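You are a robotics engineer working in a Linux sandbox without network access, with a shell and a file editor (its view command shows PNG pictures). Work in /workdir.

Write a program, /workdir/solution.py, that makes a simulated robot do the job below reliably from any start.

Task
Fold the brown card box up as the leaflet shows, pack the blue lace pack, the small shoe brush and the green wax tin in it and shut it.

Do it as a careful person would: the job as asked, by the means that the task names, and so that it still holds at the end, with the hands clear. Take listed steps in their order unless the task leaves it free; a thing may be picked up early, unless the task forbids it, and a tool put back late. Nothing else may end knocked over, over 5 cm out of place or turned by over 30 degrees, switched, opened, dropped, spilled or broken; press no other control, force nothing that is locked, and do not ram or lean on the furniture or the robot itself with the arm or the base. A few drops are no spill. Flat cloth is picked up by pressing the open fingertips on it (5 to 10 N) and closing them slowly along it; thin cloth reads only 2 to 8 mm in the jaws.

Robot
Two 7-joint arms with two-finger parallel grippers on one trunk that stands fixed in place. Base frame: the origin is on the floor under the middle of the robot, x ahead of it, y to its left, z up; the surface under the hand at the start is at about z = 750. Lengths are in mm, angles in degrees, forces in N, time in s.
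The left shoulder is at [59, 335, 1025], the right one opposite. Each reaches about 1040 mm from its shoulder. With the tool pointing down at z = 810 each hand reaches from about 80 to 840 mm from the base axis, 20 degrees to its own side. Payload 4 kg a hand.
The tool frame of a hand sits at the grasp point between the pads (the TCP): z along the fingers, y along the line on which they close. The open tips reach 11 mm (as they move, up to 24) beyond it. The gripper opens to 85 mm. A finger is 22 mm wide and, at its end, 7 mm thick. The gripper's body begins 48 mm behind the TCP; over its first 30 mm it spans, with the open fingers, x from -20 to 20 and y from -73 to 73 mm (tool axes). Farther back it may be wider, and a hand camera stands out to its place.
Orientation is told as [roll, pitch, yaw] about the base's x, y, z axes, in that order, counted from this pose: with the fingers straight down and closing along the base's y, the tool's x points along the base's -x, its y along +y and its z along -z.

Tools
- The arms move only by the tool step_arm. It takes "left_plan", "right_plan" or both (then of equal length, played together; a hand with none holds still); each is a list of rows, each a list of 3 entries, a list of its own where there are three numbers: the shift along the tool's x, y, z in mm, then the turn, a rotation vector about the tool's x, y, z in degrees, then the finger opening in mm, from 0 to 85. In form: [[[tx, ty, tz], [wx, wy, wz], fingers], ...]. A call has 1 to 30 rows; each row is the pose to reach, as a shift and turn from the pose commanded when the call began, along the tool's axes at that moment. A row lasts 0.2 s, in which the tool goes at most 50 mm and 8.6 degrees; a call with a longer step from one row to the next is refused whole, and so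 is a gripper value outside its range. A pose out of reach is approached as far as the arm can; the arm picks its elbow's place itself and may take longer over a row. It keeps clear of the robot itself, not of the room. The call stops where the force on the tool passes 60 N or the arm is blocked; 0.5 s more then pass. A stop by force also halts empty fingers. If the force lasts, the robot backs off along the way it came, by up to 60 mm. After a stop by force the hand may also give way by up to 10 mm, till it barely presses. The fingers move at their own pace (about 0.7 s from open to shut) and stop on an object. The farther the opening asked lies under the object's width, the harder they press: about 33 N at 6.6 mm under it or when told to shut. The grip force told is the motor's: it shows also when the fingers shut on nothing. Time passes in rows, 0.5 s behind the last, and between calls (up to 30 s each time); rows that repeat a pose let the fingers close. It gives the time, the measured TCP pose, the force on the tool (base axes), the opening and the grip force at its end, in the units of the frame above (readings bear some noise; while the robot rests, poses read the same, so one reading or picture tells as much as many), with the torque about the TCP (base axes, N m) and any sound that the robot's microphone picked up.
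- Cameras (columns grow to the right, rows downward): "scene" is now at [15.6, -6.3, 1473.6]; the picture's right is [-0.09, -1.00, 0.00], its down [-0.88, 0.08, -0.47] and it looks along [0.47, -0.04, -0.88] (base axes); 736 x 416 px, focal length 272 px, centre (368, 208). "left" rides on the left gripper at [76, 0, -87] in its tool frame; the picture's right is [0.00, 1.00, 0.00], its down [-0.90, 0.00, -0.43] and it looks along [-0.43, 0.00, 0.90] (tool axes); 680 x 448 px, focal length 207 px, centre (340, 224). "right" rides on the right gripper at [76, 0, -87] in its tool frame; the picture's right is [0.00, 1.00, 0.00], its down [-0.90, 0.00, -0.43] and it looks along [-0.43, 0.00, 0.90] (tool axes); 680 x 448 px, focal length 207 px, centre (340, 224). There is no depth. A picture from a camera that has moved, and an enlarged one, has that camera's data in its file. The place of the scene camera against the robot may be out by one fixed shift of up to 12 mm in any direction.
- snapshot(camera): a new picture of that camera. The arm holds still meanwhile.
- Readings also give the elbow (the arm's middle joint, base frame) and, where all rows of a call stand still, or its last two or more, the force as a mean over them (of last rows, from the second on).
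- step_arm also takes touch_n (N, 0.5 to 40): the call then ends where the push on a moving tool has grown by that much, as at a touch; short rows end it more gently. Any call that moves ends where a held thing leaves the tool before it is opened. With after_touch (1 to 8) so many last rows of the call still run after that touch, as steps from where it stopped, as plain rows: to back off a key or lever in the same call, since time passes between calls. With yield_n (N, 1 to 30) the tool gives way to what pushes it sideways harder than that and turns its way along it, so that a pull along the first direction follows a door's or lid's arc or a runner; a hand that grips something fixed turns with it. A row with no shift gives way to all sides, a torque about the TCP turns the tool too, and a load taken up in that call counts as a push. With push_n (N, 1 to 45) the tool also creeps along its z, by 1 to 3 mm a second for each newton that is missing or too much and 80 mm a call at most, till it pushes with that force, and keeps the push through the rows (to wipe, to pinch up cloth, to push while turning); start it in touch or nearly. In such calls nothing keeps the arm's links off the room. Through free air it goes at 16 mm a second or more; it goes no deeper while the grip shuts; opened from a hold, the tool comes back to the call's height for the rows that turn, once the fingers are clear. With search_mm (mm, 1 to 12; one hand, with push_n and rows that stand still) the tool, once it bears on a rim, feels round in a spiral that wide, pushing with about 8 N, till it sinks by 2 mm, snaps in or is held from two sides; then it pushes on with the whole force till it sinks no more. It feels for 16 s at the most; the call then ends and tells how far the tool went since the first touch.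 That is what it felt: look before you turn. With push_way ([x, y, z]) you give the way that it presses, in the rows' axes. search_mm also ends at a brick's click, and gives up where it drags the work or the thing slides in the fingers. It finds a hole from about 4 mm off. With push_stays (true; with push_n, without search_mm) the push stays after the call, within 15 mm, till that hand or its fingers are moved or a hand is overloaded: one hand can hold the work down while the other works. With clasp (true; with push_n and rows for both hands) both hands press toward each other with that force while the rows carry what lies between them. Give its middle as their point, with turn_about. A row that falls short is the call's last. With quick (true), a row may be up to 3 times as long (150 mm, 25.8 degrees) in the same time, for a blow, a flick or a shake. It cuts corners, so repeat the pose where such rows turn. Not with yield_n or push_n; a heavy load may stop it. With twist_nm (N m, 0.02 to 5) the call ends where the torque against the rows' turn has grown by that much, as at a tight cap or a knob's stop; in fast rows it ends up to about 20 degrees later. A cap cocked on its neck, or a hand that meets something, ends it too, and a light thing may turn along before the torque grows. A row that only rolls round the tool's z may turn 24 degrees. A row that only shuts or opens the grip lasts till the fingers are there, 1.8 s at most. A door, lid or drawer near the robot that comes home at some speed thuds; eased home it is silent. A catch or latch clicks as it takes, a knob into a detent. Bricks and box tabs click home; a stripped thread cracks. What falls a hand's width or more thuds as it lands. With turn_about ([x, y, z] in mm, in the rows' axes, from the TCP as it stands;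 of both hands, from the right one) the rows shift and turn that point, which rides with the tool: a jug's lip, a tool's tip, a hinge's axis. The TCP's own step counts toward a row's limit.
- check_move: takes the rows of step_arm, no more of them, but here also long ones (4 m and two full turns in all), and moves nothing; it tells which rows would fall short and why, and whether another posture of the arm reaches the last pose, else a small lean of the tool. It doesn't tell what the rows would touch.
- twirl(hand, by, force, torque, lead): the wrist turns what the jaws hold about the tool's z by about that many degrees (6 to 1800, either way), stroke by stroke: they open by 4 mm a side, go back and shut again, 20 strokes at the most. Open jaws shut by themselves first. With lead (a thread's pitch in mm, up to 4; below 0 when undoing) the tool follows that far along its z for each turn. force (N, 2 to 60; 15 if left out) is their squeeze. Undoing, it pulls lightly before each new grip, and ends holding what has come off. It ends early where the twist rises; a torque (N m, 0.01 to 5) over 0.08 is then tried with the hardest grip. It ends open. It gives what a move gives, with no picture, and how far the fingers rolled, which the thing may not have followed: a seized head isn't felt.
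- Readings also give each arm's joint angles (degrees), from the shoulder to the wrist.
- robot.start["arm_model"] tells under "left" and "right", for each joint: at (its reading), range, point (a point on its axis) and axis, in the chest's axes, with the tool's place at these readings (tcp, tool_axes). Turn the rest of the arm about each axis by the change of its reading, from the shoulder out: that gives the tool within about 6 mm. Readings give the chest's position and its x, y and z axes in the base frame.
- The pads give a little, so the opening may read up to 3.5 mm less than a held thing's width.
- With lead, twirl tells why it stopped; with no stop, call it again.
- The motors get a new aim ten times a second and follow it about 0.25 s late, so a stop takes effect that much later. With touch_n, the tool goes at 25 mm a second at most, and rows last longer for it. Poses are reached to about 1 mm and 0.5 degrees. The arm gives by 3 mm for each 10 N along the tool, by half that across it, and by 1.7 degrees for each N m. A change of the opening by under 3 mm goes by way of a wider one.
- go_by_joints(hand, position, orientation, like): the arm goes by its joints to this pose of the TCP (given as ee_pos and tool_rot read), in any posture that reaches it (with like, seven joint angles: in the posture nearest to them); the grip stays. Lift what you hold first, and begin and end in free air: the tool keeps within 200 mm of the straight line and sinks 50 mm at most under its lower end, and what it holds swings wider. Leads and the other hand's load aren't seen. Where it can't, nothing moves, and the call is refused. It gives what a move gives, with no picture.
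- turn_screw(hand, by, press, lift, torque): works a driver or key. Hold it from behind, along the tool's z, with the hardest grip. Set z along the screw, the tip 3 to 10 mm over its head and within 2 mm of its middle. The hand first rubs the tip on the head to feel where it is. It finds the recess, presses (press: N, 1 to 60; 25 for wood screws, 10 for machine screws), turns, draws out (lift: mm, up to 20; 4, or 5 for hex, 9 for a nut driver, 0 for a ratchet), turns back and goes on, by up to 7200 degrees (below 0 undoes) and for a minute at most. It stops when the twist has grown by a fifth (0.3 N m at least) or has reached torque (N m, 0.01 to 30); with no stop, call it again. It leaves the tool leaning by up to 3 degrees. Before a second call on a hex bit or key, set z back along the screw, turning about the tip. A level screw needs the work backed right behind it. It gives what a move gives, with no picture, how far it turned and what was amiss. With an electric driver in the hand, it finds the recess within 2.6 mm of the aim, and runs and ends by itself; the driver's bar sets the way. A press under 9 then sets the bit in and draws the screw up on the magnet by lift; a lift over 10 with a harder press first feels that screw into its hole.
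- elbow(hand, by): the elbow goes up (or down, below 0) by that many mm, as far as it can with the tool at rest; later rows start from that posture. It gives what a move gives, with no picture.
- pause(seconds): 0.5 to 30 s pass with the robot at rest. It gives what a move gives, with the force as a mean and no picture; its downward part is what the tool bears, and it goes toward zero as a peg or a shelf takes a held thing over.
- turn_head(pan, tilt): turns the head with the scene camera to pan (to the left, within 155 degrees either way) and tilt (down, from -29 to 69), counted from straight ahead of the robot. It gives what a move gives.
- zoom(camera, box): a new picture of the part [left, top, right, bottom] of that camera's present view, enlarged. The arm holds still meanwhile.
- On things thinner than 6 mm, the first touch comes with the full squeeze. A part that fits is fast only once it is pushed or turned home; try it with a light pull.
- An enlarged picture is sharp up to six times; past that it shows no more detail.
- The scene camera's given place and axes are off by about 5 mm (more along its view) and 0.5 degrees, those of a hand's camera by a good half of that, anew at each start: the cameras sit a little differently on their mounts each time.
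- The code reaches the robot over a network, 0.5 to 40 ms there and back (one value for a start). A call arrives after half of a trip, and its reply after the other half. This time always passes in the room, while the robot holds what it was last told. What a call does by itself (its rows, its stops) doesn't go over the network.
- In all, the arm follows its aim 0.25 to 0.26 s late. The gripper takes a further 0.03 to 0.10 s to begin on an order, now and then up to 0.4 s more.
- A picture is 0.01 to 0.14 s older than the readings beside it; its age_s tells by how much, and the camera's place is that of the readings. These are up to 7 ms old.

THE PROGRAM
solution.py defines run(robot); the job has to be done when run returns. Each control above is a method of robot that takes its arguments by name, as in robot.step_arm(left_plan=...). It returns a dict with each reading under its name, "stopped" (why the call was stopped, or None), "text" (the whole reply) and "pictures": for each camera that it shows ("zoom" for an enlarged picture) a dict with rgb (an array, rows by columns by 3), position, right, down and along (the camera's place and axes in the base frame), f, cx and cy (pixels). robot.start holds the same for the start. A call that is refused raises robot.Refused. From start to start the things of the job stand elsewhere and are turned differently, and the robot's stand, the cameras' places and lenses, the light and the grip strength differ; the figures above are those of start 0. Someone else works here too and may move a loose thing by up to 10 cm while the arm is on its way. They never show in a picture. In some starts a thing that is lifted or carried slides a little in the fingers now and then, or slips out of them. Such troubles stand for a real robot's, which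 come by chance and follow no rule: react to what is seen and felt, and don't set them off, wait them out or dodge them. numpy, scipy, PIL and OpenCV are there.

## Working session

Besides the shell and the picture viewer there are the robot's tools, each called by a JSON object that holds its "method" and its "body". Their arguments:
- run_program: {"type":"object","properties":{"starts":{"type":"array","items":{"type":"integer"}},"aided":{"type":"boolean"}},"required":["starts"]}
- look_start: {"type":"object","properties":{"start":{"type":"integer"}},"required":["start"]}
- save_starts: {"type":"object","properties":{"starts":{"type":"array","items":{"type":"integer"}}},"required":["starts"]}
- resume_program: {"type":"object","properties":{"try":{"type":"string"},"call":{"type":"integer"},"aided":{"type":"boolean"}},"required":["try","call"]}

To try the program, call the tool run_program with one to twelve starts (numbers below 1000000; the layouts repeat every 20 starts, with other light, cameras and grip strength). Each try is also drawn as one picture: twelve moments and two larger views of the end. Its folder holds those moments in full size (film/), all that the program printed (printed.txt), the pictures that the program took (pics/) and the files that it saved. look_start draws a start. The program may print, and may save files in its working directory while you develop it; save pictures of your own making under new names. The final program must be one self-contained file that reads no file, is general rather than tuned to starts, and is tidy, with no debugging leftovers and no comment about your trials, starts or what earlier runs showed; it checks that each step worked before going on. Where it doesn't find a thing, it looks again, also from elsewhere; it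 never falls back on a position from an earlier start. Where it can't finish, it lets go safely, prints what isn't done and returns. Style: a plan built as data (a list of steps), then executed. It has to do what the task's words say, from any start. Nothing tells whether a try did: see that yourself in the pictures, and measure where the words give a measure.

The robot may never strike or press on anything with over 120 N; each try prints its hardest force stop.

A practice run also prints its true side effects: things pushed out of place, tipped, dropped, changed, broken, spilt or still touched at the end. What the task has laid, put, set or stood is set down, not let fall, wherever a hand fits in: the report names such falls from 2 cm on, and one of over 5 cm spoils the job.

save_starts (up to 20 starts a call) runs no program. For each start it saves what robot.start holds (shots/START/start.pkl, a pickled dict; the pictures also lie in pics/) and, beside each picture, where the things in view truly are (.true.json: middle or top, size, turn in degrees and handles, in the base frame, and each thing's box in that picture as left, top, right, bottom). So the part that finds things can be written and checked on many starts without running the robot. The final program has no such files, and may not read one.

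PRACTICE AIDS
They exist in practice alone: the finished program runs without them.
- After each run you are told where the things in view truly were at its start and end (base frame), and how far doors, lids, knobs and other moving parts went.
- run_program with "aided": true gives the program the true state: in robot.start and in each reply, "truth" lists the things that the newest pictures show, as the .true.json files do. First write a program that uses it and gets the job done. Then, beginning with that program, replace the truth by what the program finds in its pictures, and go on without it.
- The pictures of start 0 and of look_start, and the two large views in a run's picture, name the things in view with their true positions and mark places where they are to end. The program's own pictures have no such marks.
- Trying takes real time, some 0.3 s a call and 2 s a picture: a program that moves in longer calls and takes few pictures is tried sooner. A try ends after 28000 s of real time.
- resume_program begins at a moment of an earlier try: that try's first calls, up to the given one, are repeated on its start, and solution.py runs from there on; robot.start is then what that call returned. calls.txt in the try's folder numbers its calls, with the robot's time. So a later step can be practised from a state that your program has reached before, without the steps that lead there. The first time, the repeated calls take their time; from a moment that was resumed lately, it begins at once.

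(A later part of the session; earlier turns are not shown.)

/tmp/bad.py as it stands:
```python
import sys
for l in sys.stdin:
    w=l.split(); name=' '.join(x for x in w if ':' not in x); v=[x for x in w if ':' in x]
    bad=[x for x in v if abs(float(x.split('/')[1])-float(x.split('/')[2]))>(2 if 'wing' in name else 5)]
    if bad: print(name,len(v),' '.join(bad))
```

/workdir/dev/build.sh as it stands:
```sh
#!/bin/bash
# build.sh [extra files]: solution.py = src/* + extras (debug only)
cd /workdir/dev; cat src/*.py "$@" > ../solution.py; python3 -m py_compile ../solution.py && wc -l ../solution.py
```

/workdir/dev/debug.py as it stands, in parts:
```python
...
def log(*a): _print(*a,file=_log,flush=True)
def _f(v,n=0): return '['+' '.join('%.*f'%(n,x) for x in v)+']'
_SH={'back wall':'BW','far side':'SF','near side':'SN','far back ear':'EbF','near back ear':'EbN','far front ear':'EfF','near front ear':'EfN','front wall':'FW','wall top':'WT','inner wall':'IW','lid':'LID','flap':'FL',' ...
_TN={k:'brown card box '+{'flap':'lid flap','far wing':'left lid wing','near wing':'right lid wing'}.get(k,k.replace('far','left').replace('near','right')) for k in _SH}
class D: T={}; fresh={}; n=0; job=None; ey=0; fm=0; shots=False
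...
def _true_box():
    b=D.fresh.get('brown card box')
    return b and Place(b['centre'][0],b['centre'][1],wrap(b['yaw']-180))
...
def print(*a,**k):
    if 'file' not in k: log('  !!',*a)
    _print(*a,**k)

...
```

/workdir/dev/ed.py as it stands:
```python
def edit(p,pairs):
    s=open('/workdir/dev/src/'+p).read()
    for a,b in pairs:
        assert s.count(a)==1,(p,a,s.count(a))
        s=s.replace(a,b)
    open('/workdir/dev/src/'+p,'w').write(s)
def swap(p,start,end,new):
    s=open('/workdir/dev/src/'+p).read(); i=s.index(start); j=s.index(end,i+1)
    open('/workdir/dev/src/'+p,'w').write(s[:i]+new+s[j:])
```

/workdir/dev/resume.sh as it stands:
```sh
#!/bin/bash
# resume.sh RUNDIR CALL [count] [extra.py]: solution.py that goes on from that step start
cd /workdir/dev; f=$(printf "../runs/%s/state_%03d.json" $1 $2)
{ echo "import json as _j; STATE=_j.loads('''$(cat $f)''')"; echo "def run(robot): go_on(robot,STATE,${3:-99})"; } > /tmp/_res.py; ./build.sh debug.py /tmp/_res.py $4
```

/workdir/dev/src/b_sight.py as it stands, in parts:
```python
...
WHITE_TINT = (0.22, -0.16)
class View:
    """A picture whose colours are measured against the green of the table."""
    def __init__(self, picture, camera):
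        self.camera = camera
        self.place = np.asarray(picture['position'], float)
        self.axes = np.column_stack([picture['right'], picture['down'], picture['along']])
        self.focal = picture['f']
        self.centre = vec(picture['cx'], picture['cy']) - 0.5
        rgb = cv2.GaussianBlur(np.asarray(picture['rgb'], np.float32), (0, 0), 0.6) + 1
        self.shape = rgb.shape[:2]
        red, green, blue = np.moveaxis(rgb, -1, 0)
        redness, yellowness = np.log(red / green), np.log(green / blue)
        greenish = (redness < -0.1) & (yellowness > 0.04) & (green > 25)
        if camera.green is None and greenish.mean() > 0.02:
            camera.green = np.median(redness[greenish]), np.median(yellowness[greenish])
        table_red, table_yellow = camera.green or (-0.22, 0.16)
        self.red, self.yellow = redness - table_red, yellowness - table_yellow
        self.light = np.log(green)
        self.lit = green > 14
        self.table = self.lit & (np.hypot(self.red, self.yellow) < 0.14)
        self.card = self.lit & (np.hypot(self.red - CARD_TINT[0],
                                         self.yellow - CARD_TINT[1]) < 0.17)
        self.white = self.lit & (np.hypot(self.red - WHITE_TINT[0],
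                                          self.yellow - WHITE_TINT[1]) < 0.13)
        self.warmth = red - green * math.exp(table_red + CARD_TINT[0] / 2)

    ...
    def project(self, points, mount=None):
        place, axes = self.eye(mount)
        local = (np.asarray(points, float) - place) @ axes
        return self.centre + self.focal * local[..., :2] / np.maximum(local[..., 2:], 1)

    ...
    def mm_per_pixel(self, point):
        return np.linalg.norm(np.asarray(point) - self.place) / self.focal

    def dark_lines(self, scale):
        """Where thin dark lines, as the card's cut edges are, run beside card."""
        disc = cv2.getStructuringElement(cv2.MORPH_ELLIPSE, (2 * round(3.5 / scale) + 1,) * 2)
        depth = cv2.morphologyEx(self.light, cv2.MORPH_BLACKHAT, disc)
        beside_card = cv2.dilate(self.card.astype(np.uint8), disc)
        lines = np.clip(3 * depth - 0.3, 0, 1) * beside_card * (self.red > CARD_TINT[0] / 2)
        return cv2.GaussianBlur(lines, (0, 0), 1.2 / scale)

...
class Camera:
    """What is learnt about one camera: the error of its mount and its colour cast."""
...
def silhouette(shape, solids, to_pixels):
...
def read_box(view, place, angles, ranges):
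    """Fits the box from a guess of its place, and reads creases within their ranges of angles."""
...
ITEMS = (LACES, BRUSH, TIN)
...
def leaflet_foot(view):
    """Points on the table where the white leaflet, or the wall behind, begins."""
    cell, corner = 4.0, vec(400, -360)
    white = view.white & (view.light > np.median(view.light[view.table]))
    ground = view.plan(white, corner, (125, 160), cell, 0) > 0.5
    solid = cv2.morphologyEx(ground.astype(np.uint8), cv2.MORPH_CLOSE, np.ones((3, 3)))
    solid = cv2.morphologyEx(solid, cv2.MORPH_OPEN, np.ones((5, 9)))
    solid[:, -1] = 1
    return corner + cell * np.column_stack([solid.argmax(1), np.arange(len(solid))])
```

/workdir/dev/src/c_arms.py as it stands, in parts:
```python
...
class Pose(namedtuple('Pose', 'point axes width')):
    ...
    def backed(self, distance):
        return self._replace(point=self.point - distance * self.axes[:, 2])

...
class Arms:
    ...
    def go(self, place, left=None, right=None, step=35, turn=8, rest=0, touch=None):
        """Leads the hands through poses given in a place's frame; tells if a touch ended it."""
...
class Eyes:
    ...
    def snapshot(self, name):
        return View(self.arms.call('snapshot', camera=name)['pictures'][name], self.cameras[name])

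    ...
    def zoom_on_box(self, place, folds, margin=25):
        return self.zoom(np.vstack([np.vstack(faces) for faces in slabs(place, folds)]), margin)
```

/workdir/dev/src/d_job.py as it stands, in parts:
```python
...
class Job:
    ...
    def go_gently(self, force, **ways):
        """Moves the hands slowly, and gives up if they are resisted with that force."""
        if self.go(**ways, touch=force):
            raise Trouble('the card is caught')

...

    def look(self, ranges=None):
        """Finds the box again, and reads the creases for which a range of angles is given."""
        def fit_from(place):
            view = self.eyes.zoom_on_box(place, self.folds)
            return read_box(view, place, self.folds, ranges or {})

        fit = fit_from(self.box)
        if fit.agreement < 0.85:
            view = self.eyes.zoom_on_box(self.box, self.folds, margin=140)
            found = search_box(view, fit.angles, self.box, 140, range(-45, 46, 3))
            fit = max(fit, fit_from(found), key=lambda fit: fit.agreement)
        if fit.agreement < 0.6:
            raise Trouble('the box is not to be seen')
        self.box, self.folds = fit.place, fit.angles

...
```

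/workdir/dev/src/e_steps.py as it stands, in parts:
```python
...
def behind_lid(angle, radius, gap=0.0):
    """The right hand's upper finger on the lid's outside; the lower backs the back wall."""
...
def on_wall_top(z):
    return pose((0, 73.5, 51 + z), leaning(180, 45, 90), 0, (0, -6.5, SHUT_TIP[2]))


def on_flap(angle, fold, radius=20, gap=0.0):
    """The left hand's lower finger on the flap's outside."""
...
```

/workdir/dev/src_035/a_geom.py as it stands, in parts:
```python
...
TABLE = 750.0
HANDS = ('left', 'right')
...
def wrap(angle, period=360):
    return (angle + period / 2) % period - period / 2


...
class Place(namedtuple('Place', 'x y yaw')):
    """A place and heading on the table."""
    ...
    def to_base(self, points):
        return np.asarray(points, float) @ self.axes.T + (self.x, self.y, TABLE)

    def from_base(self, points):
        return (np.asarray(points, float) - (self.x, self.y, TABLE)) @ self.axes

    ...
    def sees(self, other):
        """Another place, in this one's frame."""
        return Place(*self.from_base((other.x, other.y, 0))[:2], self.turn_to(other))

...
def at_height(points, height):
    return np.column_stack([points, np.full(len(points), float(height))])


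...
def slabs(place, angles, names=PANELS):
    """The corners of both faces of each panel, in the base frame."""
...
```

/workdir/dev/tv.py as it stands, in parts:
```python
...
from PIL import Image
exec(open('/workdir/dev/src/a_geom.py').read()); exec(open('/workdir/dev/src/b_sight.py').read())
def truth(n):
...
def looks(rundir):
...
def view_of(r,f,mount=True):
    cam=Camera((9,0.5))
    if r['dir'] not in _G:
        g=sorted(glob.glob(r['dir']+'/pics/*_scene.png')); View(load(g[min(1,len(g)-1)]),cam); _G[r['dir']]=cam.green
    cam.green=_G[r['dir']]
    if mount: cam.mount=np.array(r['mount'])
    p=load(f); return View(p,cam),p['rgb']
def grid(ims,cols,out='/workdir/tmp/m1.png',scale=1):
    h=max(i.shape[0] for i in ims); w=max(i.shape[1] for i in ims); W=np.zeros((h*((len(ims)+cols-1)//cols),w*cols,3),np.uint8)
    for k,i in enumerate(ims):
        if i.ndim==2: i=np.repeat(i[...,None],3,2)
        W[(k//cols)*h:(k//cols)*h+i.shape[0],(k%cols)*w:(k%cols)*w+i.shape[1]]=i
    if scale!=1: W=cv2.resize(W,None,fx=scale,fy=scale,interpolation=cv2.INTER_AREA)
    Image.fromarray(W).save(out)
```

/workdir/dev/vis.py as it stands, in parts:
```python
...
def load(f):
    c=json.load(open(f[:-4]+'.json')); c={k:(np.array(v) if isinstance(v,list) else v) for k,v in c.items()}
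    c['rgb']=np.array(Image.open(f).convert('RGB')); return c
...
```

```bash
cd /workdir/dev; cat > /tmp/t4.py <<'E'
exec(open('/workdir/dev/tv.py').read())
L=[(r,f) for r,f in looks('/workdir/runs/037_start167') if 'far wing' in r['names']]
r,f=L[0]; v,rgb=view_of(r,f)
A=dict(r['folds']); ims=[]
for ang in (30,97):
    A['far wing']=ang
    im=rgb.copy()
    for faces in slabs(Place(*r['box']),A,['far wing','lid']):
        cv2.polylines(im,[np.round(v.project(faces[0])).astype(np.int32)],True,(255,0,255),1)
    ims.append(im)
ims.append(np.dstack([v.card*255,v.table*255,v.white*255]).astype(np.uint8))
ims.append((np.clip(v.dark_lines(v.mm_per_pixel(Place(*r['box']).to_base((0,0,0)))),0,1)*255).astype(np.uint8))
grid(ims,2); print(r['box'],r['folds'])
E
python3 /tmp/t4.py
```

```text
[436.09777677679034, -79.88141745179237, 0.5557678049919746] {'front wall': 90, 'wall top': 87, 'inner wall': 93, 'back wall': 41.06233077466891, 'lid': 3.0, 'flap': 0.0, 'far side': 90, 'far front ear': 90, 'far back ear': 90.0, 'far wing': 6.0, 'near side': 90, 'near front ear': 90, 'near back ear': 88.0, 'near wing': 0.0}
```

View /workdir/tmp/m1.png

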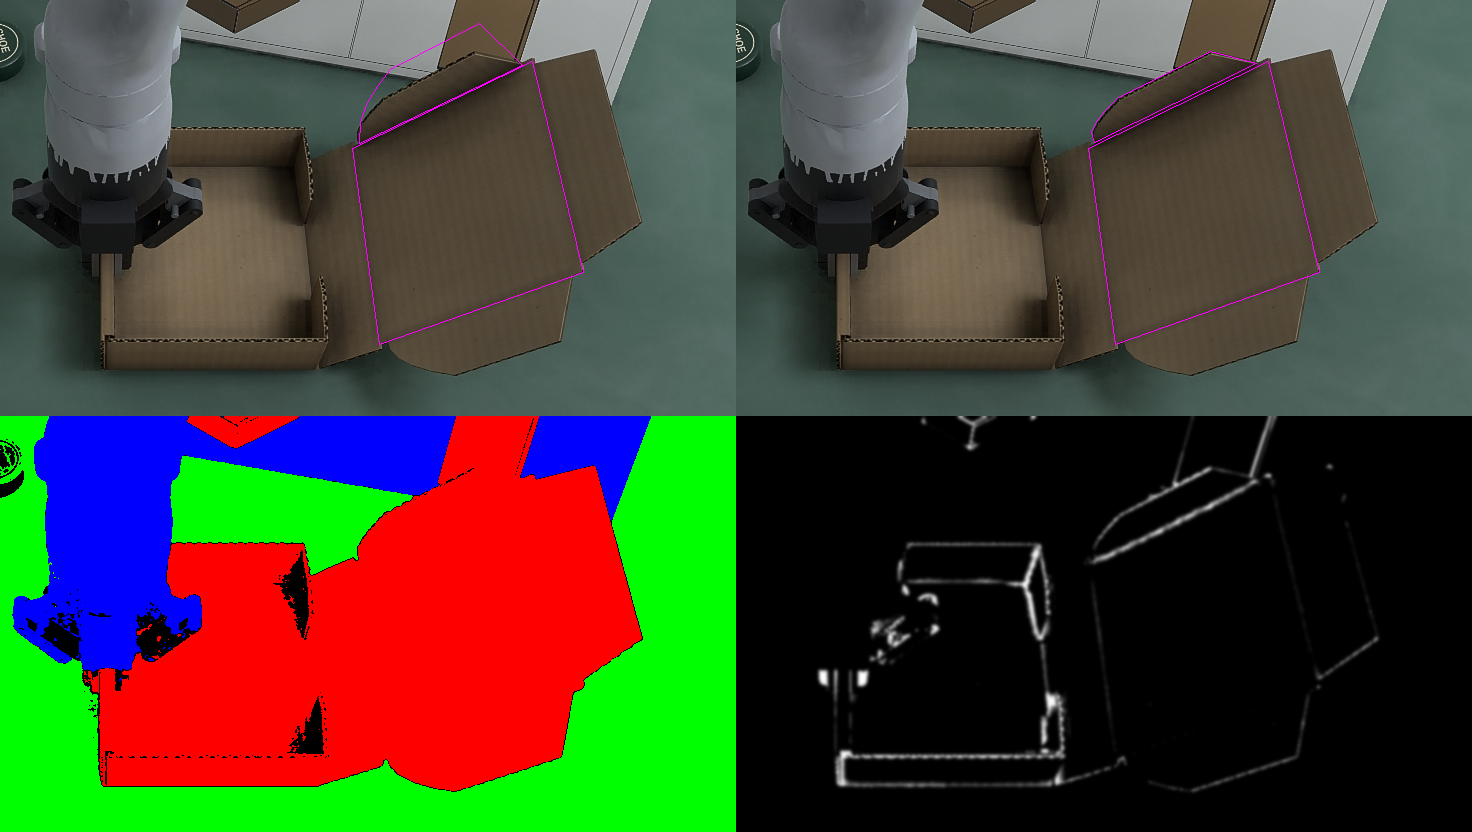

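```bash
cd /workdir/dev; cat > /tmp/t5.py <<'E'
exec(open('/workdir/dev/tv.py').read())
import sys
from collections import defaultdict
R=defaultdict(list)
for d in sorted(glob.glob('/workdir/runs/03[57]_start*'))[int(sys.argv[1])::2]:
    L=looks(d)
    g=sorted(glob.glob(d+'/pics/*_scene.png')); ov=View(load(g[1]),Camera((9,.5)))
    foot=leaflet_foot(ov)
    for i,(r,f) in enumerate(L):
        if not any(k in r['names'] for k in('far wing','flap')) or 'lid' in r['names']: continue
        A=dict(r['folds'])
        if '035' in d: A['back wall']+=A['lid']-3; A['lid']=3
        if A['front wall']>80: A['wall top']=87; A['inner wall']=93
        RN={k:x for k,x in r['names'].items()}
        out=[]
        for mode in (0,1):
            v,rgb=view_of(r,f)
            zone=silhouette(v.shape,[[at_height(foot,TABLE)]],v.project)>0
            if mode==1: v.card&=~zone
            fit=read_box(v,Place(*r['box']),A,RN); out.append(fit)
        for k in r['names']:
            T=r['true'].get(k)
            if T is not None: R[k].append('%s:%.0f/%.0f/%.0f'%(d[-2:],out[0].angles[k],out[1].angles[k],T))
for k,v in R.items(): print(k,' '.join(v))
E
time (python3 /tmp/t5.py 0 >/tmp/o1 & python3 /tmp/t5.py 1 >/tmp/o2; wait); sort /tmp/o1 /tmp/o2
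```

```text
far wing 54:66/66/67 67:-4/98/97 67:-2/100/97 67:4/100/97
flap 41:52/52/53 43:52/52/52 45:53/53/53 49:53/53/53 51:53/53/52 53:53/53/53 55:53/53/53 57:51/51/53 59:54/54/53 64:54/54/53 70:51/51/53
flap 42:51/51/53 46:52/52/53 48:52/52/53 50:50/50/53 52:52/52/53 56:52/52/53 58:51/51/53 60:53/53/54
real	0m33.108s
user	0m53.973s
sys	0m0.345s
```

```bash
cd /workdir/dev; sed -i "s/            if T is not None: R\[k\].append(\(.*\),T))/            if T is None: T=next((r2['true'][k] for r2,_ in L[i+1:] if k in r2['true']),-1)\n            if 'wing' in k: R[k].append(\1,T))/" /tmp/t5.py; python3 /tmp/t5.py 0 >/tmp/o1 & python3 /tmp/t5.py 1 >/tmp/o2; wait; sort /tmp/o1 /tmp/o2
```

```text
far wing 41:90/90/91 43:96/96/96 45:94/94/95 49:90/90/90 51:92/92/93 53:90/90/91 55:94/94/94 57:90/92/92 59:90/90/91 64:90/90/91 70:90/90/91
far wing 42:82/82/83 46:96/96/96 48:94/94/94 50:78/78/79 50:88/88/89 52:90/90/91 54:86/86/86 54:66/66/67 54:92/92/93 56:90/90/91 58:90/90/91 60:90/90/91 67:6/98/97 67:-4/98/97 67:-2/100/97 67:4/100/97
```

```bash
cd /workdir/dev; cat > /tmp/t6.py <<'E'
exec(open('/workdir/dev/tv.py').read())
ims=[]
for d in sorted(glob.glob('/workdir/runs/03[57]_start*'))[:21]:
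    g=sorted(glob.glob(d+'/pics/*_scene.png')); p=load(g[1]); ov=View(p,Camera((9,.5)))
    foot=leaflet_foot(ov)
    zone=silhouette(ov.shape,[[at_height(foot,TABLE)]],ov.project)>0
    im=p['rgb'].copy(); im[zone,2]=255
    ims.append(im[60:330,200:560])
grid(ims[:20],5)
E
python3 /tmp/t6.py
```

```text
(no output)
```

View /workdir/tmp/m1.png

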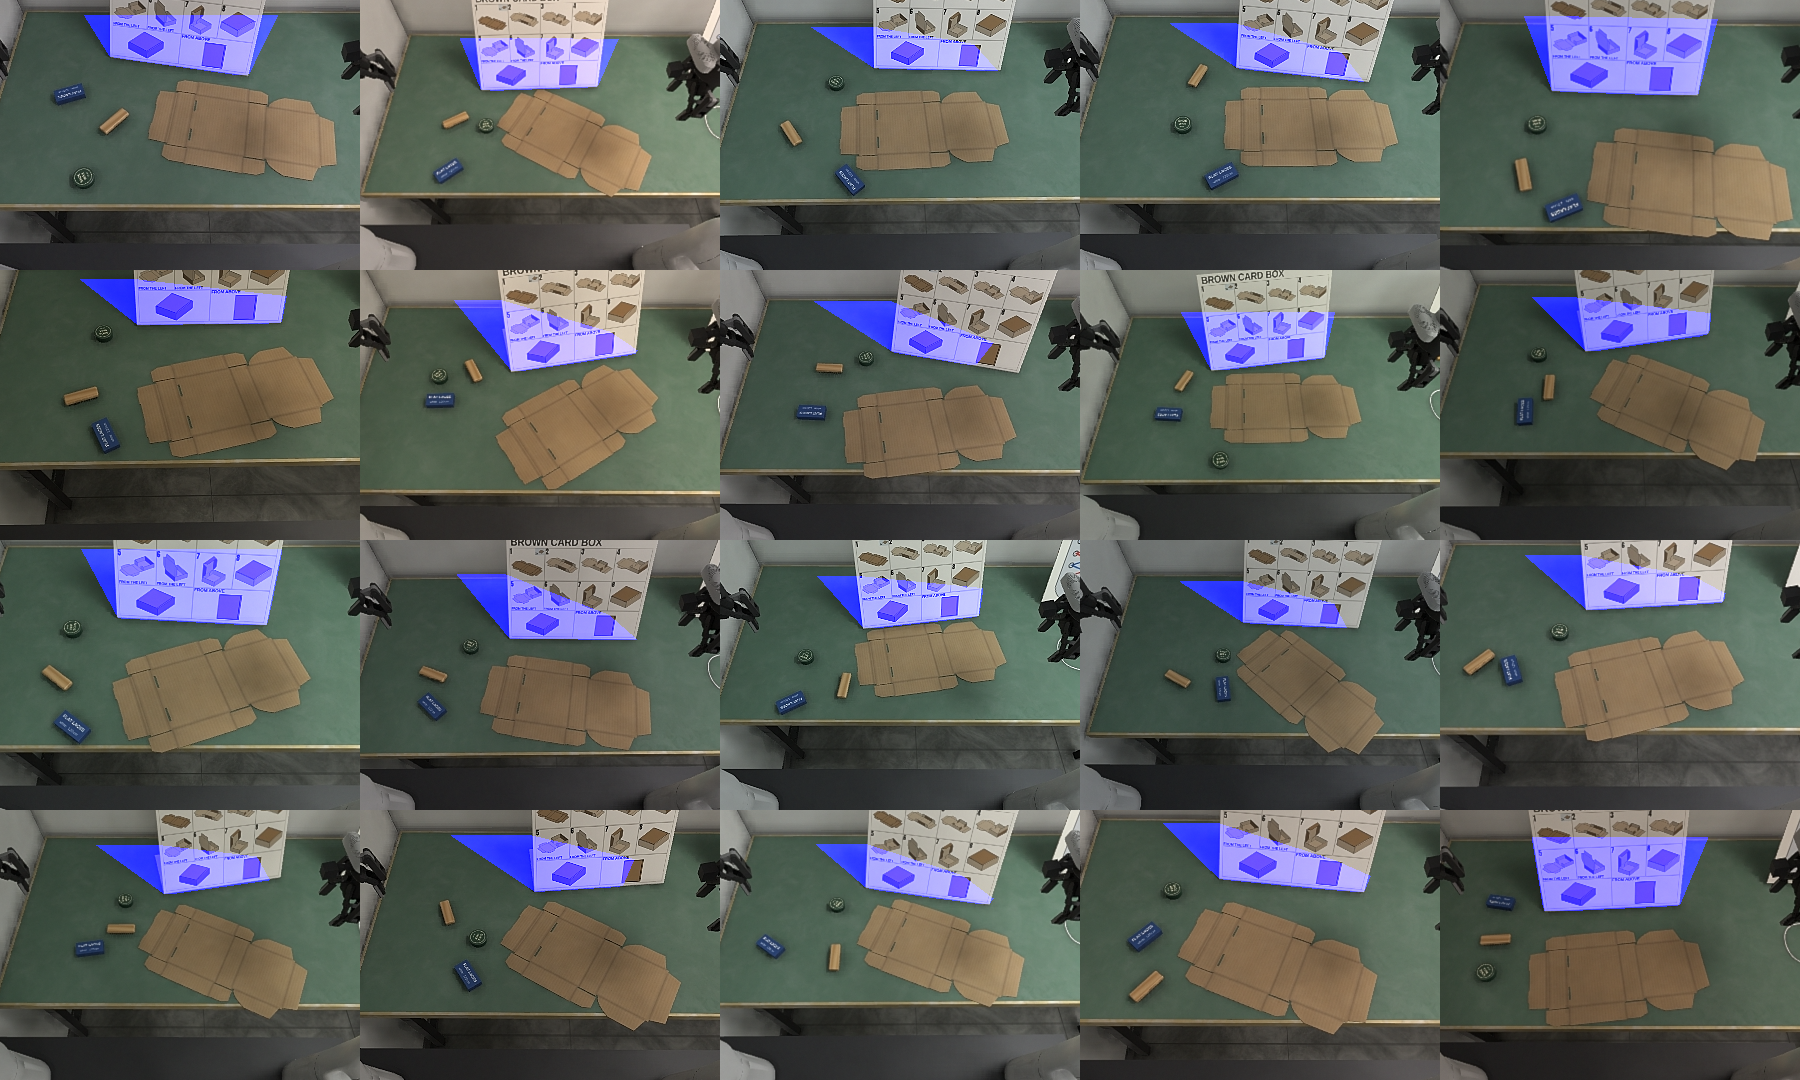

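```bash
cd /workdir/dev; python3 - <<'E'
exec(open('ed.py').read())
edit('d_job.py',[("""    def look(self, ranges=None):
        \"\"\"Finds the box again, and reads the creases for which a range of angles is given.\"\"\"
        def fit_from(place):
            view = self.eyes.zoom_on_box(place, self.folds)
            return read_box(view, place, self.folds, ranges or {})
""","""    def view_of_box(self, place, margin=25):
        \"\"\"An enlarged picture, in which the leaflet's brown drawings do not count as card.\"\"\"
        view = self.eyes.zoom_on_box(place, self.folds, margin)
        leaflet = [at_height(self.leaflet, TABLE + height) for height in (0, 150)]
        view.card &= silhouette(view.shape, [leaflet], view.project) == 0
        return view

    def look(self, ranges=None):
        \"\"\"Finds the box again, and reads the creases for which a range of angles is given.\"\"\"
        def fit_from(place):
            return read_box(self.view_of_box(place), place, self.folds, ranges or {})
"""),("view = self.eyes.zoom_on_box(self.box, self.folds, margin=140)","view = self.view_of_box(self.box, margin=140)")])
edit('b_sight.py',[("""        self.white = self.lit & (np.hypot(self.red - WHITE_TINT[0],
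                                          self.yellow - WHITE_TINT[1]) < 0.13)
""",""),("""    white = view.white & (view.light > np.median(view.light[view.table]))
""","""    white = ((np.hypot(view.red - WHITE_TINT[0], view.yellow - WHITE_TINT[1]) < 0.13)
             & (view.light > np.median(view.light[view.table])))
""")])
E
cat > /tmp/t3.py <<'E'
exec(open('/workdir/dev/tv.py').read())
import sys
from collections import defaultdict
R=defaultdict(list)
for d in sorted(glob.glob('/workdir/runs/%s_start*'%(sys.argv[2] if len(sys.argv)>2 else '037')))[int(sys.argv[1])::2]:
    L=looks(d)
    g=sorted(glob.glob(d+'/pics/*_scene.png')); foot=leaflet_foot(View(load(g[1]),Camera((9,.5))))
    for i,(r,f) in enumerate(L):
        if not r['names']: continue
        v,rgb=view_of(r,f); A=dict(r['folds'])
        v.card&=silhouette(v.shape,[[at_height(foot,TABLE+h) for h in (0,150)]],v.project)==0
        if A['front wall']>80: A['wall top']=87; A['inner wall']=93
        fit=read_box(v,Place(*r['box']),A,r['names'])
        if fit.agreement<0.85: print('agreement',d[-3:],r['n'],round(fit.agreement,2),file=sys.stderr)
        for k in r['names']:
            T=r['true'].get(k)
            if T is None and ('wing' in k or 'flap' in k or 'side' in k):
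                for r2,_ in L[i+1:]:
                    if k in r2['names']: break
                    if k in r2['true']: T=r2['true'][k]; break
            if T is not None: R[k].append('%s:%.0f/%.0f/%.0f'%(d[-2:],r['folds'][k],fit.angles[k],T))
for k,v in R.items(): print(k,' '.join(v))
E
python3 /tmp/t3.py 0 >/tmp/o1 & python3 /tmp/t3.py 1 >/tmp/o2; wait; sort /tmp/o1 /tmp/o2 | python3 /tmp/bad.py
grep -A45 "== shut" ../runs/037_start153/log.txt | cut -c1-170 | head -40
```

```text
far side 12 67:86/86/80
far side 12 57:40/38/44
far wing 11 67:-2/100/97 67:4/100/97
flap 8 52:96/96/88 56:94/94/88 58:94/94/87 60:90/94/87
flap 15 53:95/95/89 53:95/95/89 53:95/95/89 53:95/95/89 55:90/94/87 57:96/96/88 59:92/96/88 64:94/94/87 70:90/94/88
near side 12 54:92/92/85
near wing 7 56:94/94/91
near wing 7 53:104/104/101 59:104/104/100
== shut the lid #257
   #258 park t=489 L[0 241 170] F[0 -1 -0] w0.1 R[0 -290 245] F[0 -1 0] w0.0 e261 
  @259 look a1.00 0.3s box[431 -79 0] err[1.0 -0.2 -0.4] | 
   #260 take_stance t=490 L[0 150 170] F[1 0 -0] w0.1 e280 [22 20 10 112 -44 50 17]
   #261 bring_lid_over t=492 R[2 -233 69] F[0 1 0] w53.9 e280 
   #262 bring_lid_over t=494 L[0 67 63] F[0 1 1] w0.1 e302 
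   #263 bring_lid_over t=495 L[0 69 53] F[-1 1 10] w0.1 e302 
   #264 bring_lid_over t=498 R[-2 -31 133] F[-1 -1 1] w53.8 e302 
   #265 bring_lid_over t=500 R[-2 -72 64] F[-1 -1 2] w54.3 e302 
   #266 go_gently t=501 R[-2 -59 54] F[-1 -1 3] w54.3 e302 
   #267 tuck_flap t=503 L[1 53 154] F[0 -1 1] w26.7 e282 
   #268 go_gently t=506 L[0 43 106] F[0 3 1] w27.3 R[-1 -58 50] F[1 -2 2] w54.3 e275 
     stopped: stopped in row 5 (left hand): the force on the tool changed by as much as was asked; the commanded pose now li
   #269 go_gently t=508 L[0 51 75] F[-1 4 2] w28.3 R[-1 -58 42] F[-0 -3 1] w54.3 e284 
  !! Trying to shut the lid: the card is caught.
   #270 let_go t=510 R[-2 -66 54] F[0 0 -0] w64.2 e284 
   #271 let_go t=511 R[-2 -100 146] F[0 1 0] w64.2 e284 
   #272 let_go t=513 L[-0 59 85] F[0 -1 0] w37.9 e289 
   #273 let_go t=514 L[-1 94 178] F[-1 1 1] w37.9 e306 
   #274 park t=516 L[-0 149 169] F[0 0 1] w0.0 R[3 -291 244] F[-0 -0 0] w0.0 e301 
  @276 look a1.00 0.5s box[432 -82 1] err[0.5 -0.2 0.3] | LID=80/78 FL=95/89
  !! Trying to shut the lid: the lid stands open.
  @277 look a1.00 0.3s box[431 -82 1] err[0.5 -0.2 0.4] | FL=95/89
   #278 cover_lid t=523 R[-4 -60 50] F[1 1 0] w54.3 e301 
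   #279 cover_lid t=525 L[1 68 97] F[-0 0 -1] w44.2 e163 
     stopped: stopped in row 2 (left hand): the force on the tool changed by as much as was asked; the commanded pose now li
   #280 go_gently t=527 L[0 65 78] F[-1 1 4] w44.7 R[-1 -56 42] F[-0 -0 1] w54.3 e163 
  !! Trying to shut the lid: the card is caught.
   #281 let_go t=529 R[-0 -65 53] F[0 -1 0] w64.0 e160 
   #282 let_go t=530 R[-2 -98 146] F[-1 0 0] w64.0 e160 
   #283 let_go t=532 L[0 68 92] F[-0 -0 0] w54.7 e164 
   #284 let_go t=533 L[0 82 197] F[-0 0 -1] w54.7 e206 
   #285 park t=535 L[-1 150 169] F[-1 1 0] w0.0 R[-1 -290 243] F[-0 -0 -1] w0.0 e276 
  @287 look a1.00 0.5s box[431 -81 1] err[0.5 0.2 0.4] | LID=80/79 FL=95/89
  !! Trying to shut the lid: the lid stands open.
  @288 look a1.00 0.3s box[431 -81 1] err[0.5 0.3 0.4] | FL=95/89
   #289 cover_lid t=541 R[-1 -60 51] F[1 0 0] w54.5 e271 
   #290 cover_lid t=543 L[2 69 98] F[-1 0 -0] w43.7 e143 
     stopped: stopped in row 3 (left hand): the force on the tool changed by as much as was asked; the commanded pose now li
   #291 go_gently t=545 L[1 66 78] F[1 0 3] w43.7 R[0 -55 42] F[0 -1 2] w54.7 e136 agreement 152 38 0.76
agreement 154 38 0.75
agreement 157 38 0.73
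agreement 167 38 0.71
```

```bash
cd /workdir/runs; for d in 037_start*; do echo $d $(grep -A14 "== shut" $d/log.txt | grep -E "look|go_gently|tuck_flap" | sed -n '1p;4,6p' | sed -E 's/ +#[0-9]+ (go_gently|tuck_flap) t=[0-9]+//; s/e[0-9]+ *$//; s/look a[0-9.]+ [0-9.]+s box\[[^]]*\]//' | tr '\n' '|' | cut -c1-260); done; ls 037_start153; sed -n '265,272p' 037_start153/calls.txt | cut -c1-200
```

```text
037_start152 @345 err[1.0 -0.1 -0.3] | | L[-3 42 106] F[-1 4 1] w27.0 R[0 -60 48] F[-1 -3 2] w54.6 | L[-3 51 67] F[0 3 -1] w27.5 R[0 -56 39] F[0 -3 4] w55.0 | L[-2 68 69] F[0 0 -0] w44.0 |
037_start153 @259 err[1.0 -0.2 -0.4] | | L[0 43 106] F[0 3 1] w27.3 R[-1 -58 50] F[1 -2 2] w54.3 | L[0 51 75] F[-1 4 2] w28.3 R[-1 -58 42] F[-0 -3 1] w54.3 |
037_start154 @282 err[-0.4 -2.3 -0.4] | | L[0 43 105] F[1 3 1] w27.5 R[-0 -58 49] F[-2 -3 2] w54.3 | L[1 51 66] F[0 2 1] w28.5 R[0 -56 39] F[-1 -3 2] w54.3 | L[-0 67 69] F[0 1 -0] w43.9 |
037_start155 @252 err[0.4 -1.0 -0.1] | | L[2 43 104] F[-0 3 2] w27.2 R[-1 -57 49] F[-1 -3 2] w54.5 | L[2 52 65] F[0 5 1] w28.1 R[0 -56 41] F[0 -5 2] w54.9 | L[2 68 67] F[-0 -1 0] w43.5 |
037_start156 @269 err[1.2 -2.4 -0.0] | | L[3 45 105] F[1 3 1] w27.5 R[-0 -57 48] F[-1 -3 3] w54.0 | L[4 54 66] F[2 3 0] w27.8 R[-1 -55 38] F[-0 -2 3] w54.0 | L[5 71 69] F[1 -0 0] w44.9 |
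037_start157 @283 err[0.8 -0.7 -0.4] | | L[2 43 106] F[1 4 3] w27.3 R[2 -59 47] F[1 -5 2] w54.4 | L[1 52 66] F[1 4 -0] w27.3 R[2 -55 38] F[-1 -3 2] w53.9 | L[1 68 69] F[-0 -0 1] w44.3 |
037_start158 @255 err[-0.3 -2.1 -0.1] | | L[1 43 105] F[-1 4 -0] w27.4 R[2 -58 49] F[-0 -3 5] w54.8 | L[1 51 66] F[0 2 2] w27.9 R[2 -56 39] F[0 -3 2] w54.9 | L[-1 70 69] F[1 -1 0] w44.4 |
037_start159 @271 err[0.4 -3.0 0.2] | | L[-1 41 107] F[-0 3 1] w27.2 R[2 -58 50] F[0 -3 2] w54.5 | L[-0 51 66] F[0 3 2] w28.1 R[2 -56 40] F[-0 -4 2] w54.8 | L[-1 68 68] F[1 -0 0] w44.3 |
037_start160 @272 err[0.2 -1.3 -0.2] | | L[1 43 105] F[-1 2 3] w27.6 R[-1 -56 50] F[0 -3 1] w54.5 | L[1 53 63] F[1 4 2] w28.0 R[0 -55 40] F[1 -3 -0] w54.5 | L[-0 70 67] F[0 -1 -1] w44.0 |
037_start164 @256 err[-0.9 -0.1 -0.3] | | L[1 42 104] F[-1 3 1] w27.1 R[-0 -58 49] F[-1 -3 2] w54.1 | L[1 51 65] F[0 5 2] w28.2 R[-0 -56 40] F[1 -3 2] w54.1 | L[0 67 67] F[-1 0 1] w44.8 |
037_start167
037_start170 @256 err[0.2 -1.9 0.2] | | L[1 42 108] F[1 5 2] w27.5 R[-0 -57 47] F[-2 -6 3] w54.6 | L[1 50 67] F[0 4 0] w27.5 R[0 -55 39] F[0 -4 3] w54.6 | L[-0 67 70] F[1 -0 -1] w44.5 |
calls.txt
film
film.png
log.txt
look_027.json
look_034.json
look_041.json
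look_045.json
look_062.json
look_063.json
look_079.json
look_080.json
look_096.json
look_098.json
look_128.json
look_132.json
look_141.json
look_142.json
look_160.json
look_161.json
look_163.json
look_181.json
look_185.json
look_198.json
look_199.json
look_201.json
look_211.json
look_214.json
look_226.json
look_229.json
look_241.json
look_244.json
look_256.json
look_259.json
look_276.json
look_277.json
look_287.json
look_288.json
look_298.json
look_299.json
look_309.json
pics
printed.txt
solution.py
state_007.json
state_018.json
state_034.json
state_041.json
state_062.json
state_079.json
state_096.json
state_128.json
state_141.json
state_160.json
state_198.json
state_211.json
state_227.json
state_242.json
state_257.json
265 499.9 s step_arm
266 501.2 s step_arm
267 503.4 s step_arm
268 506.0 s step_arm
269 508.4 s step_arm
270 510.0 s step_arm
271 511.3 s step_arm
272 512.9 s step_arm
```

```bash
cd /workdir/dev; cat > /tmp/x.py <<'E'
def _tr(job,tag):
    T={}
    job.eyes.zoom_on_box(job.box,job.folds); T.update(D.fresh)
    for c in HANDS: job.eyes.snapshot(c); T.update(D.fresh)
    D.fresh=T; t=_true_box()
    log(tag,' '.join('%s=%.1f'%(_SH[k],T[v]['now']) for k,v in _TN.items() if v in T),'box',t and _f(job.box.sees(t),1),*[(i.name[:5],_f(t.from_base(T[i.name]['centre'])),round(wrap(T[i.name]['yaw']-t.yaw,180))) for i in ITEMS if i.name in T and t])
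def tuck_flap(job):
    _tr(job,'start')
    job.go(left=[on_wall_top(3), on_wall_top(14).backed(40), on_flap(144, 40, radius=60, gap=30),
                 on_flap(144, 48, gap=14)])
    course = [*zip(np.linspace(144, 152, 8), np.linspace(53, 118, 8))]
    job.go_gently(12, left=[on_flap(angle, fold) for angle, fold in course],
                      right=[behind_lid(angle, 42) for angle, _ in course])
    _tr(job,'152')
    for angle in (156,160,163,165,167,169):
        hit=job.go(left=on_flap(angle,118),right=behind_lid(angle,42),touch=12,rest=1)
        _tr(job,str(angle))
        if hit: break
    raise SystemExit
E
./resume.sh 037_start153 257 1 /tmp/x.py
```

```text
1896 ../solution.py
```

{"method": "resume_program", "body": {"try": "037_start153", "call": 257, "aided": true}}

```text
start 153: the program ran to its end; ended at 512 s after 42 calls; force stops 0; side effects: kit box back is still touched; kit box lid is still touched; kit box flap is still touched; picture: runs/038_start153/film.png
truly, at the start (base frame, mm): brown card box middle [457.0, -134.0, 751.0], turned 134.0 degrees; blue lace pack middle [392.0, 86.0, 759.0], turned -172.0 degrees; brown card box inside top [455.0, -135.0, 753.0], turned 134.0 degrees; small shoe brush middle [427.0, 232.0, 760.0], turned -120.0 degrees; green wax tin middle [520.0, 91.0, 760.0], turned -97.0 degrees; brown card box left side middle [534.0, -213.0, 751.0], turned to 0.0 degrees (shut 90.0, open 0.0); brown card box left back ear middle [462.0, -283.0, 751.0], turned to 0.0 degrees (shut 90.0, open 0.0); brown card box left front ear middle [607.0, -142.0, 751.0], turned to -0.0 degrees (shut 90.0, open 0.0); brown card box back wall middle [385.0, -205.0, 751.0], turned to 0.0 degrees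 (shut 90.0, open 0.0); brown card box front wall middle [529.0, -64.0, 751.0], turned to -0.0 degrees (shut 90.0, open 0.0); brown card box wall top middle [548.0, -45.0, 751.0], turned to 0.0 degrees (shut 90.0, open 0.0); leaflet middle [755.0, -187.0, 883.0], turned -94.0 degrees; brown card box inner wall middle [567.0, -26.0, 751.0], turned to 0.0 degrees (shut 90.0, open 0.0); brown card box right side middle [379.0, -55.0, 751.0], turned to -0.0 degrees (shut 90.0, open 0.0); brown card box left lid wing middle [384.0, -345.0, 751.0], turned to 0.0 degrees (shut 90.0, open 0.0); brown card box lid middle [316.0, -272.0, 751.0], turned to 0.0 degrees (shut 90.0, open 0.0)
truly, at the end (base frame, mm): brown card box middle [433.0, -80.0, 751.0], turned -180.0 degrees; brown card box lid flap middle [432.0, -17.0, 811.0], turned to 92.4 degrees (shut 90.0, open 0.0); brown card box back wall middle [433.0, -158.0, 776.0], turned to 86.2 degrees (shut 90.0, open 0.0); brown card box wall top middle [432.0, -6.0, 800.0], turned to 85.3 degrees (shut 90.0, open 0.0); brown card box inner wall middle [432.0, -10.0, 776.0], turned to 93.8 degrees (shut 90.0, open 0.0); brown card box lid middle [433.0, -90.0, 815.0], turned to 81.5 degrees (shut 90.0, open 0.0); brown card box front wall middle [432.0, -3.0, 776.0], turned to 89.4 degrees (shut 90.0, open 0.0); brown card box left back ear middle [493.0, -153.0, 776.0], turned to 89.3 degrees (shut 90.0, open 0.0); brown card box right front ear middle [375.0, -7.0, 776.0], turned to 89.6 degrees (shut 90.0, open 0.0); brown card box left front ear middle [490.0, -6.0, 776.0], turned to 89.6 degrees (shut 90.0, open 0.0); brown card box right lid wing middle [351.0, -83.0, 797.0], turned to 90.2 degrees (shut 90.0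, open 0.0); brown card box left lid wing middle [515.0, -83.0, 797.0], turned to 88.9 degrees (shut 90.0, open 0.0); brown card box right side middle [346.0, -80.0, 776.0], turned to 89.9 degrees (shut 90.0, open 0.0); brown card box left side middle [519.0, -80.0, 776.0], turned to 89.0 degrees (shut 90.0, open 0.0); leaflet middle [755.0, -187.0, 883.0], turned -94.0 degrees
truly, parts that move: brown card box left side turns from 90 (shut) to 0 (open) degrees: 0 at the start, 0 to 146.7 on the way, 89 at the end; brown card box left back ear turns from 90 (shut) to 0 (open) degrees: 0 at the start, -27.9 to 156.1 on the way, 89.3 at the end; brown card box left front ear turns from 90 (shut) to 0 (open) degrees: -0 at the start, -27.9 to 156 on the way, 89.6 at the end; brown card box back wall turns from 90 (shut) to 0 (open) degrees: 0 at the start, -0.8 to 90.5 on the way, 86.2 at the end; brown card box front wall turns from 90 (shut) to 0 (open) degrees: -0 at the start, -0 to 90.6 on the way, 89.4 at the end; brown card box wall top turns from 90 (shut) to 0 (open) degrees: 0 at the start, 0 to 96.9 on the way, 85.3 at the end; brown card box inner wall turns from 90 (shut) to 0 (open) degrees: 0 at the start, 0 to 107.8 on the way, 93.8 at the end; brown card box right side turns from 90 (shut) to 0 (open) degrees: -0 at the start, -0 to 156 on the way, 89.9 at the end
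```

```bash
cd /workdir/runs/038_start153; cut -c1-260 log.txt | tail -24; ls pics | tail -9
```

```text
  @260 look a1.00 0.2s box[432 -78 0] err[0.2 0.1 -0.1] | WN=104/91
   #261 take_stance t=489 L[-1 150 171] F[-0 -0 -0] w0.3 e279 [22 21 11 111 -44 51 18]
   #262 bring_lid_over t=491 R[2 -234 70] F[1 -0 0] w54.4 e278 
   #263 bring_lid_over t=493 L[0 68 63] F[-0 1 0] w0.3 e296 
   #264 bring_lid_over t=494 L[-1 69 53] F[-2 1 9] w0.3 e298 
   #265 bring_lid_over t=497 R[-3 -30 133] F[0 -1 -0] w54.4 e298 
   #266 bring_lid_over t=499 R[-3 -71 64] F[0 -3 3] w54.7 e298 
   #267 go_gently t=500 R[-2 -58 53] F[-1 -1 1] w54.7 e298 
start BW=90.5 EbF=90.1 EbN=90.1 EfF=90.3 EfN=90.0 FW=90.3 WT=85.2 IW=93.9 LID=50.3 FL=52.6 WF=89.6 WN=91.0 box [1.2 0.1 -0.1] ('blue ', '[-27 23 12]', 1) ('small', '[-25 -35 13]', 1) ('green', '[41 -1 13]', 83)
   #271 tuck_flap t=502 L[0 52 155] F[0 -1 0] w26.7 e281 
   #272 go_gently t=505 L[1 43 106] F[0 3 1] w26.9 R[-2 -58 50] F[0 -3 2] w54.7 e271 
152 BW=87.6 EbF=89.4 EbN=89.4 EfN=89.6 FW=89.4 WT=85.3 IW=93.8 LID=62.7 FL=98.0 WF=89.6 WN=91.0 box [1.2 -0.9 -0.1] ('blue ', '[-27 23 12]', 1) ('small', '[-25 -35 13]', 1) ('green', '[41 -1 13]', 83)
   #276 tuck_flap t=506 L[1 46 97] F[0 4 1] w28.0 R[-1 -57 48] F[-1 -3 3] w55.1 e275 
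156 BW=87.4 EbF=89.4 EbN=89.4 EfF=89.6 EfN=89.6 FW=89.4 WT=85.3 IW=93.8 LID=66.6 FL=97.5 WN=91.0 box [1.2 -0.9 -0.1] ('blue ', '[-27 23 12]', 1) ('small', '[-25 -35 13]', 1) ('green', '[41 -1 13]', 83)
   #280 tuck_flap t=507 L[1 48 88] F[-0 2 1] w28.0 R[-2 -57 46] F[-0 -4 1] w55.2 e275 
160 BW=86.5 EbF=89.3 EbN=89.4 EfF=89.6 EfN=89.6 FW=89.4 WT=85.3 IW=93.8 LID=71.5 FL=95.3 WN=91.0 box [1.2 -0.9 -0.1] ('blue ', '[-27 23 12]', 1) ('small', '[-25 -35 13]', 1) ('green', '[41 -1 13]', 83)
   #284 tuck_flap t=509 L[1 49 81] F[-0 3 1] w28.0 R[-1 -57 44] F[-1 -4 2] w55.1 e274 
163 BW=85.4 EbF=89.2 EbN=89.3 EfF=89.6 EfN=89.6 FW=89.4 WT=85.3 IW=93.8 LID=75.8 FL=93.3 WN=90.9 box [1.2 -0.9 -0.1] ('blue ', '[-27 23 12]', 1) ('small', '[-25 -35 13]', 1) ('green', '[41 -1 13]', 83)
   #288 tuck_flap t=510 L[1 50 76] F[-1 4 2] w28.0 R[-1 -56 43] F[2 -3 2] w55.1 e279 
165 BW=85.7 EbF=89.2 EbN=89.3 EfF=89.6 EfN=89.6 FW=89.4 WT=85.3 IW=93.8 LID=78.0 FL=93.3 WN=90.6 box [1.2 -0.9 -0.1] ('blue ', '[-27 23 12]', 1) ('small', '[-25 -35 13]', 1) ('green', '[41 -1 13]', 83)
   #292 tuck_flap t=511 L[1 51 72] F[1 3 2] w28.0 R[-2 -56 42] F[0 -3 2] w55.1 e279 
167 BW=86.0 EbF=89.3 EbN=89.3 EfF=89.6 EfN=89.6 FW=89.4 WT=85.3 IW=93.8 LID=79.6 FL=93.0 WN=90.4 box [1.2 -0.9 -0.1] ('blue ', '[-27 23 12]', 1) ('small', '[-25 -35 13]', 1) ('green', '[41 -1 13]', 83)
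   #296 tuck_flap t=512 L[0 51 67] F[0 4 2] w28.0 R[-2 -56 40] F[-1 -3 0] w54.8 e273 
169 BW=86.2 EbF=89.3 EbN=89.3 EfF=89.6 EfN=89.6 FW=89.4 WT=85.3 IW=93.8 LID=81.5 FL=92.4 WN=90.2 box [1.2 -1.9 -0.1] ('blue ', '[-27 23 12]', 1) ('small', '[-25 -35 13]', 1) ('green', '[41 -1 13]', 83)
337_left.png
338_right.json
338_right.png
340_zoom.json
340_zoom.png
341_left.json
341_left.png
342_right.json
342_right.png
```

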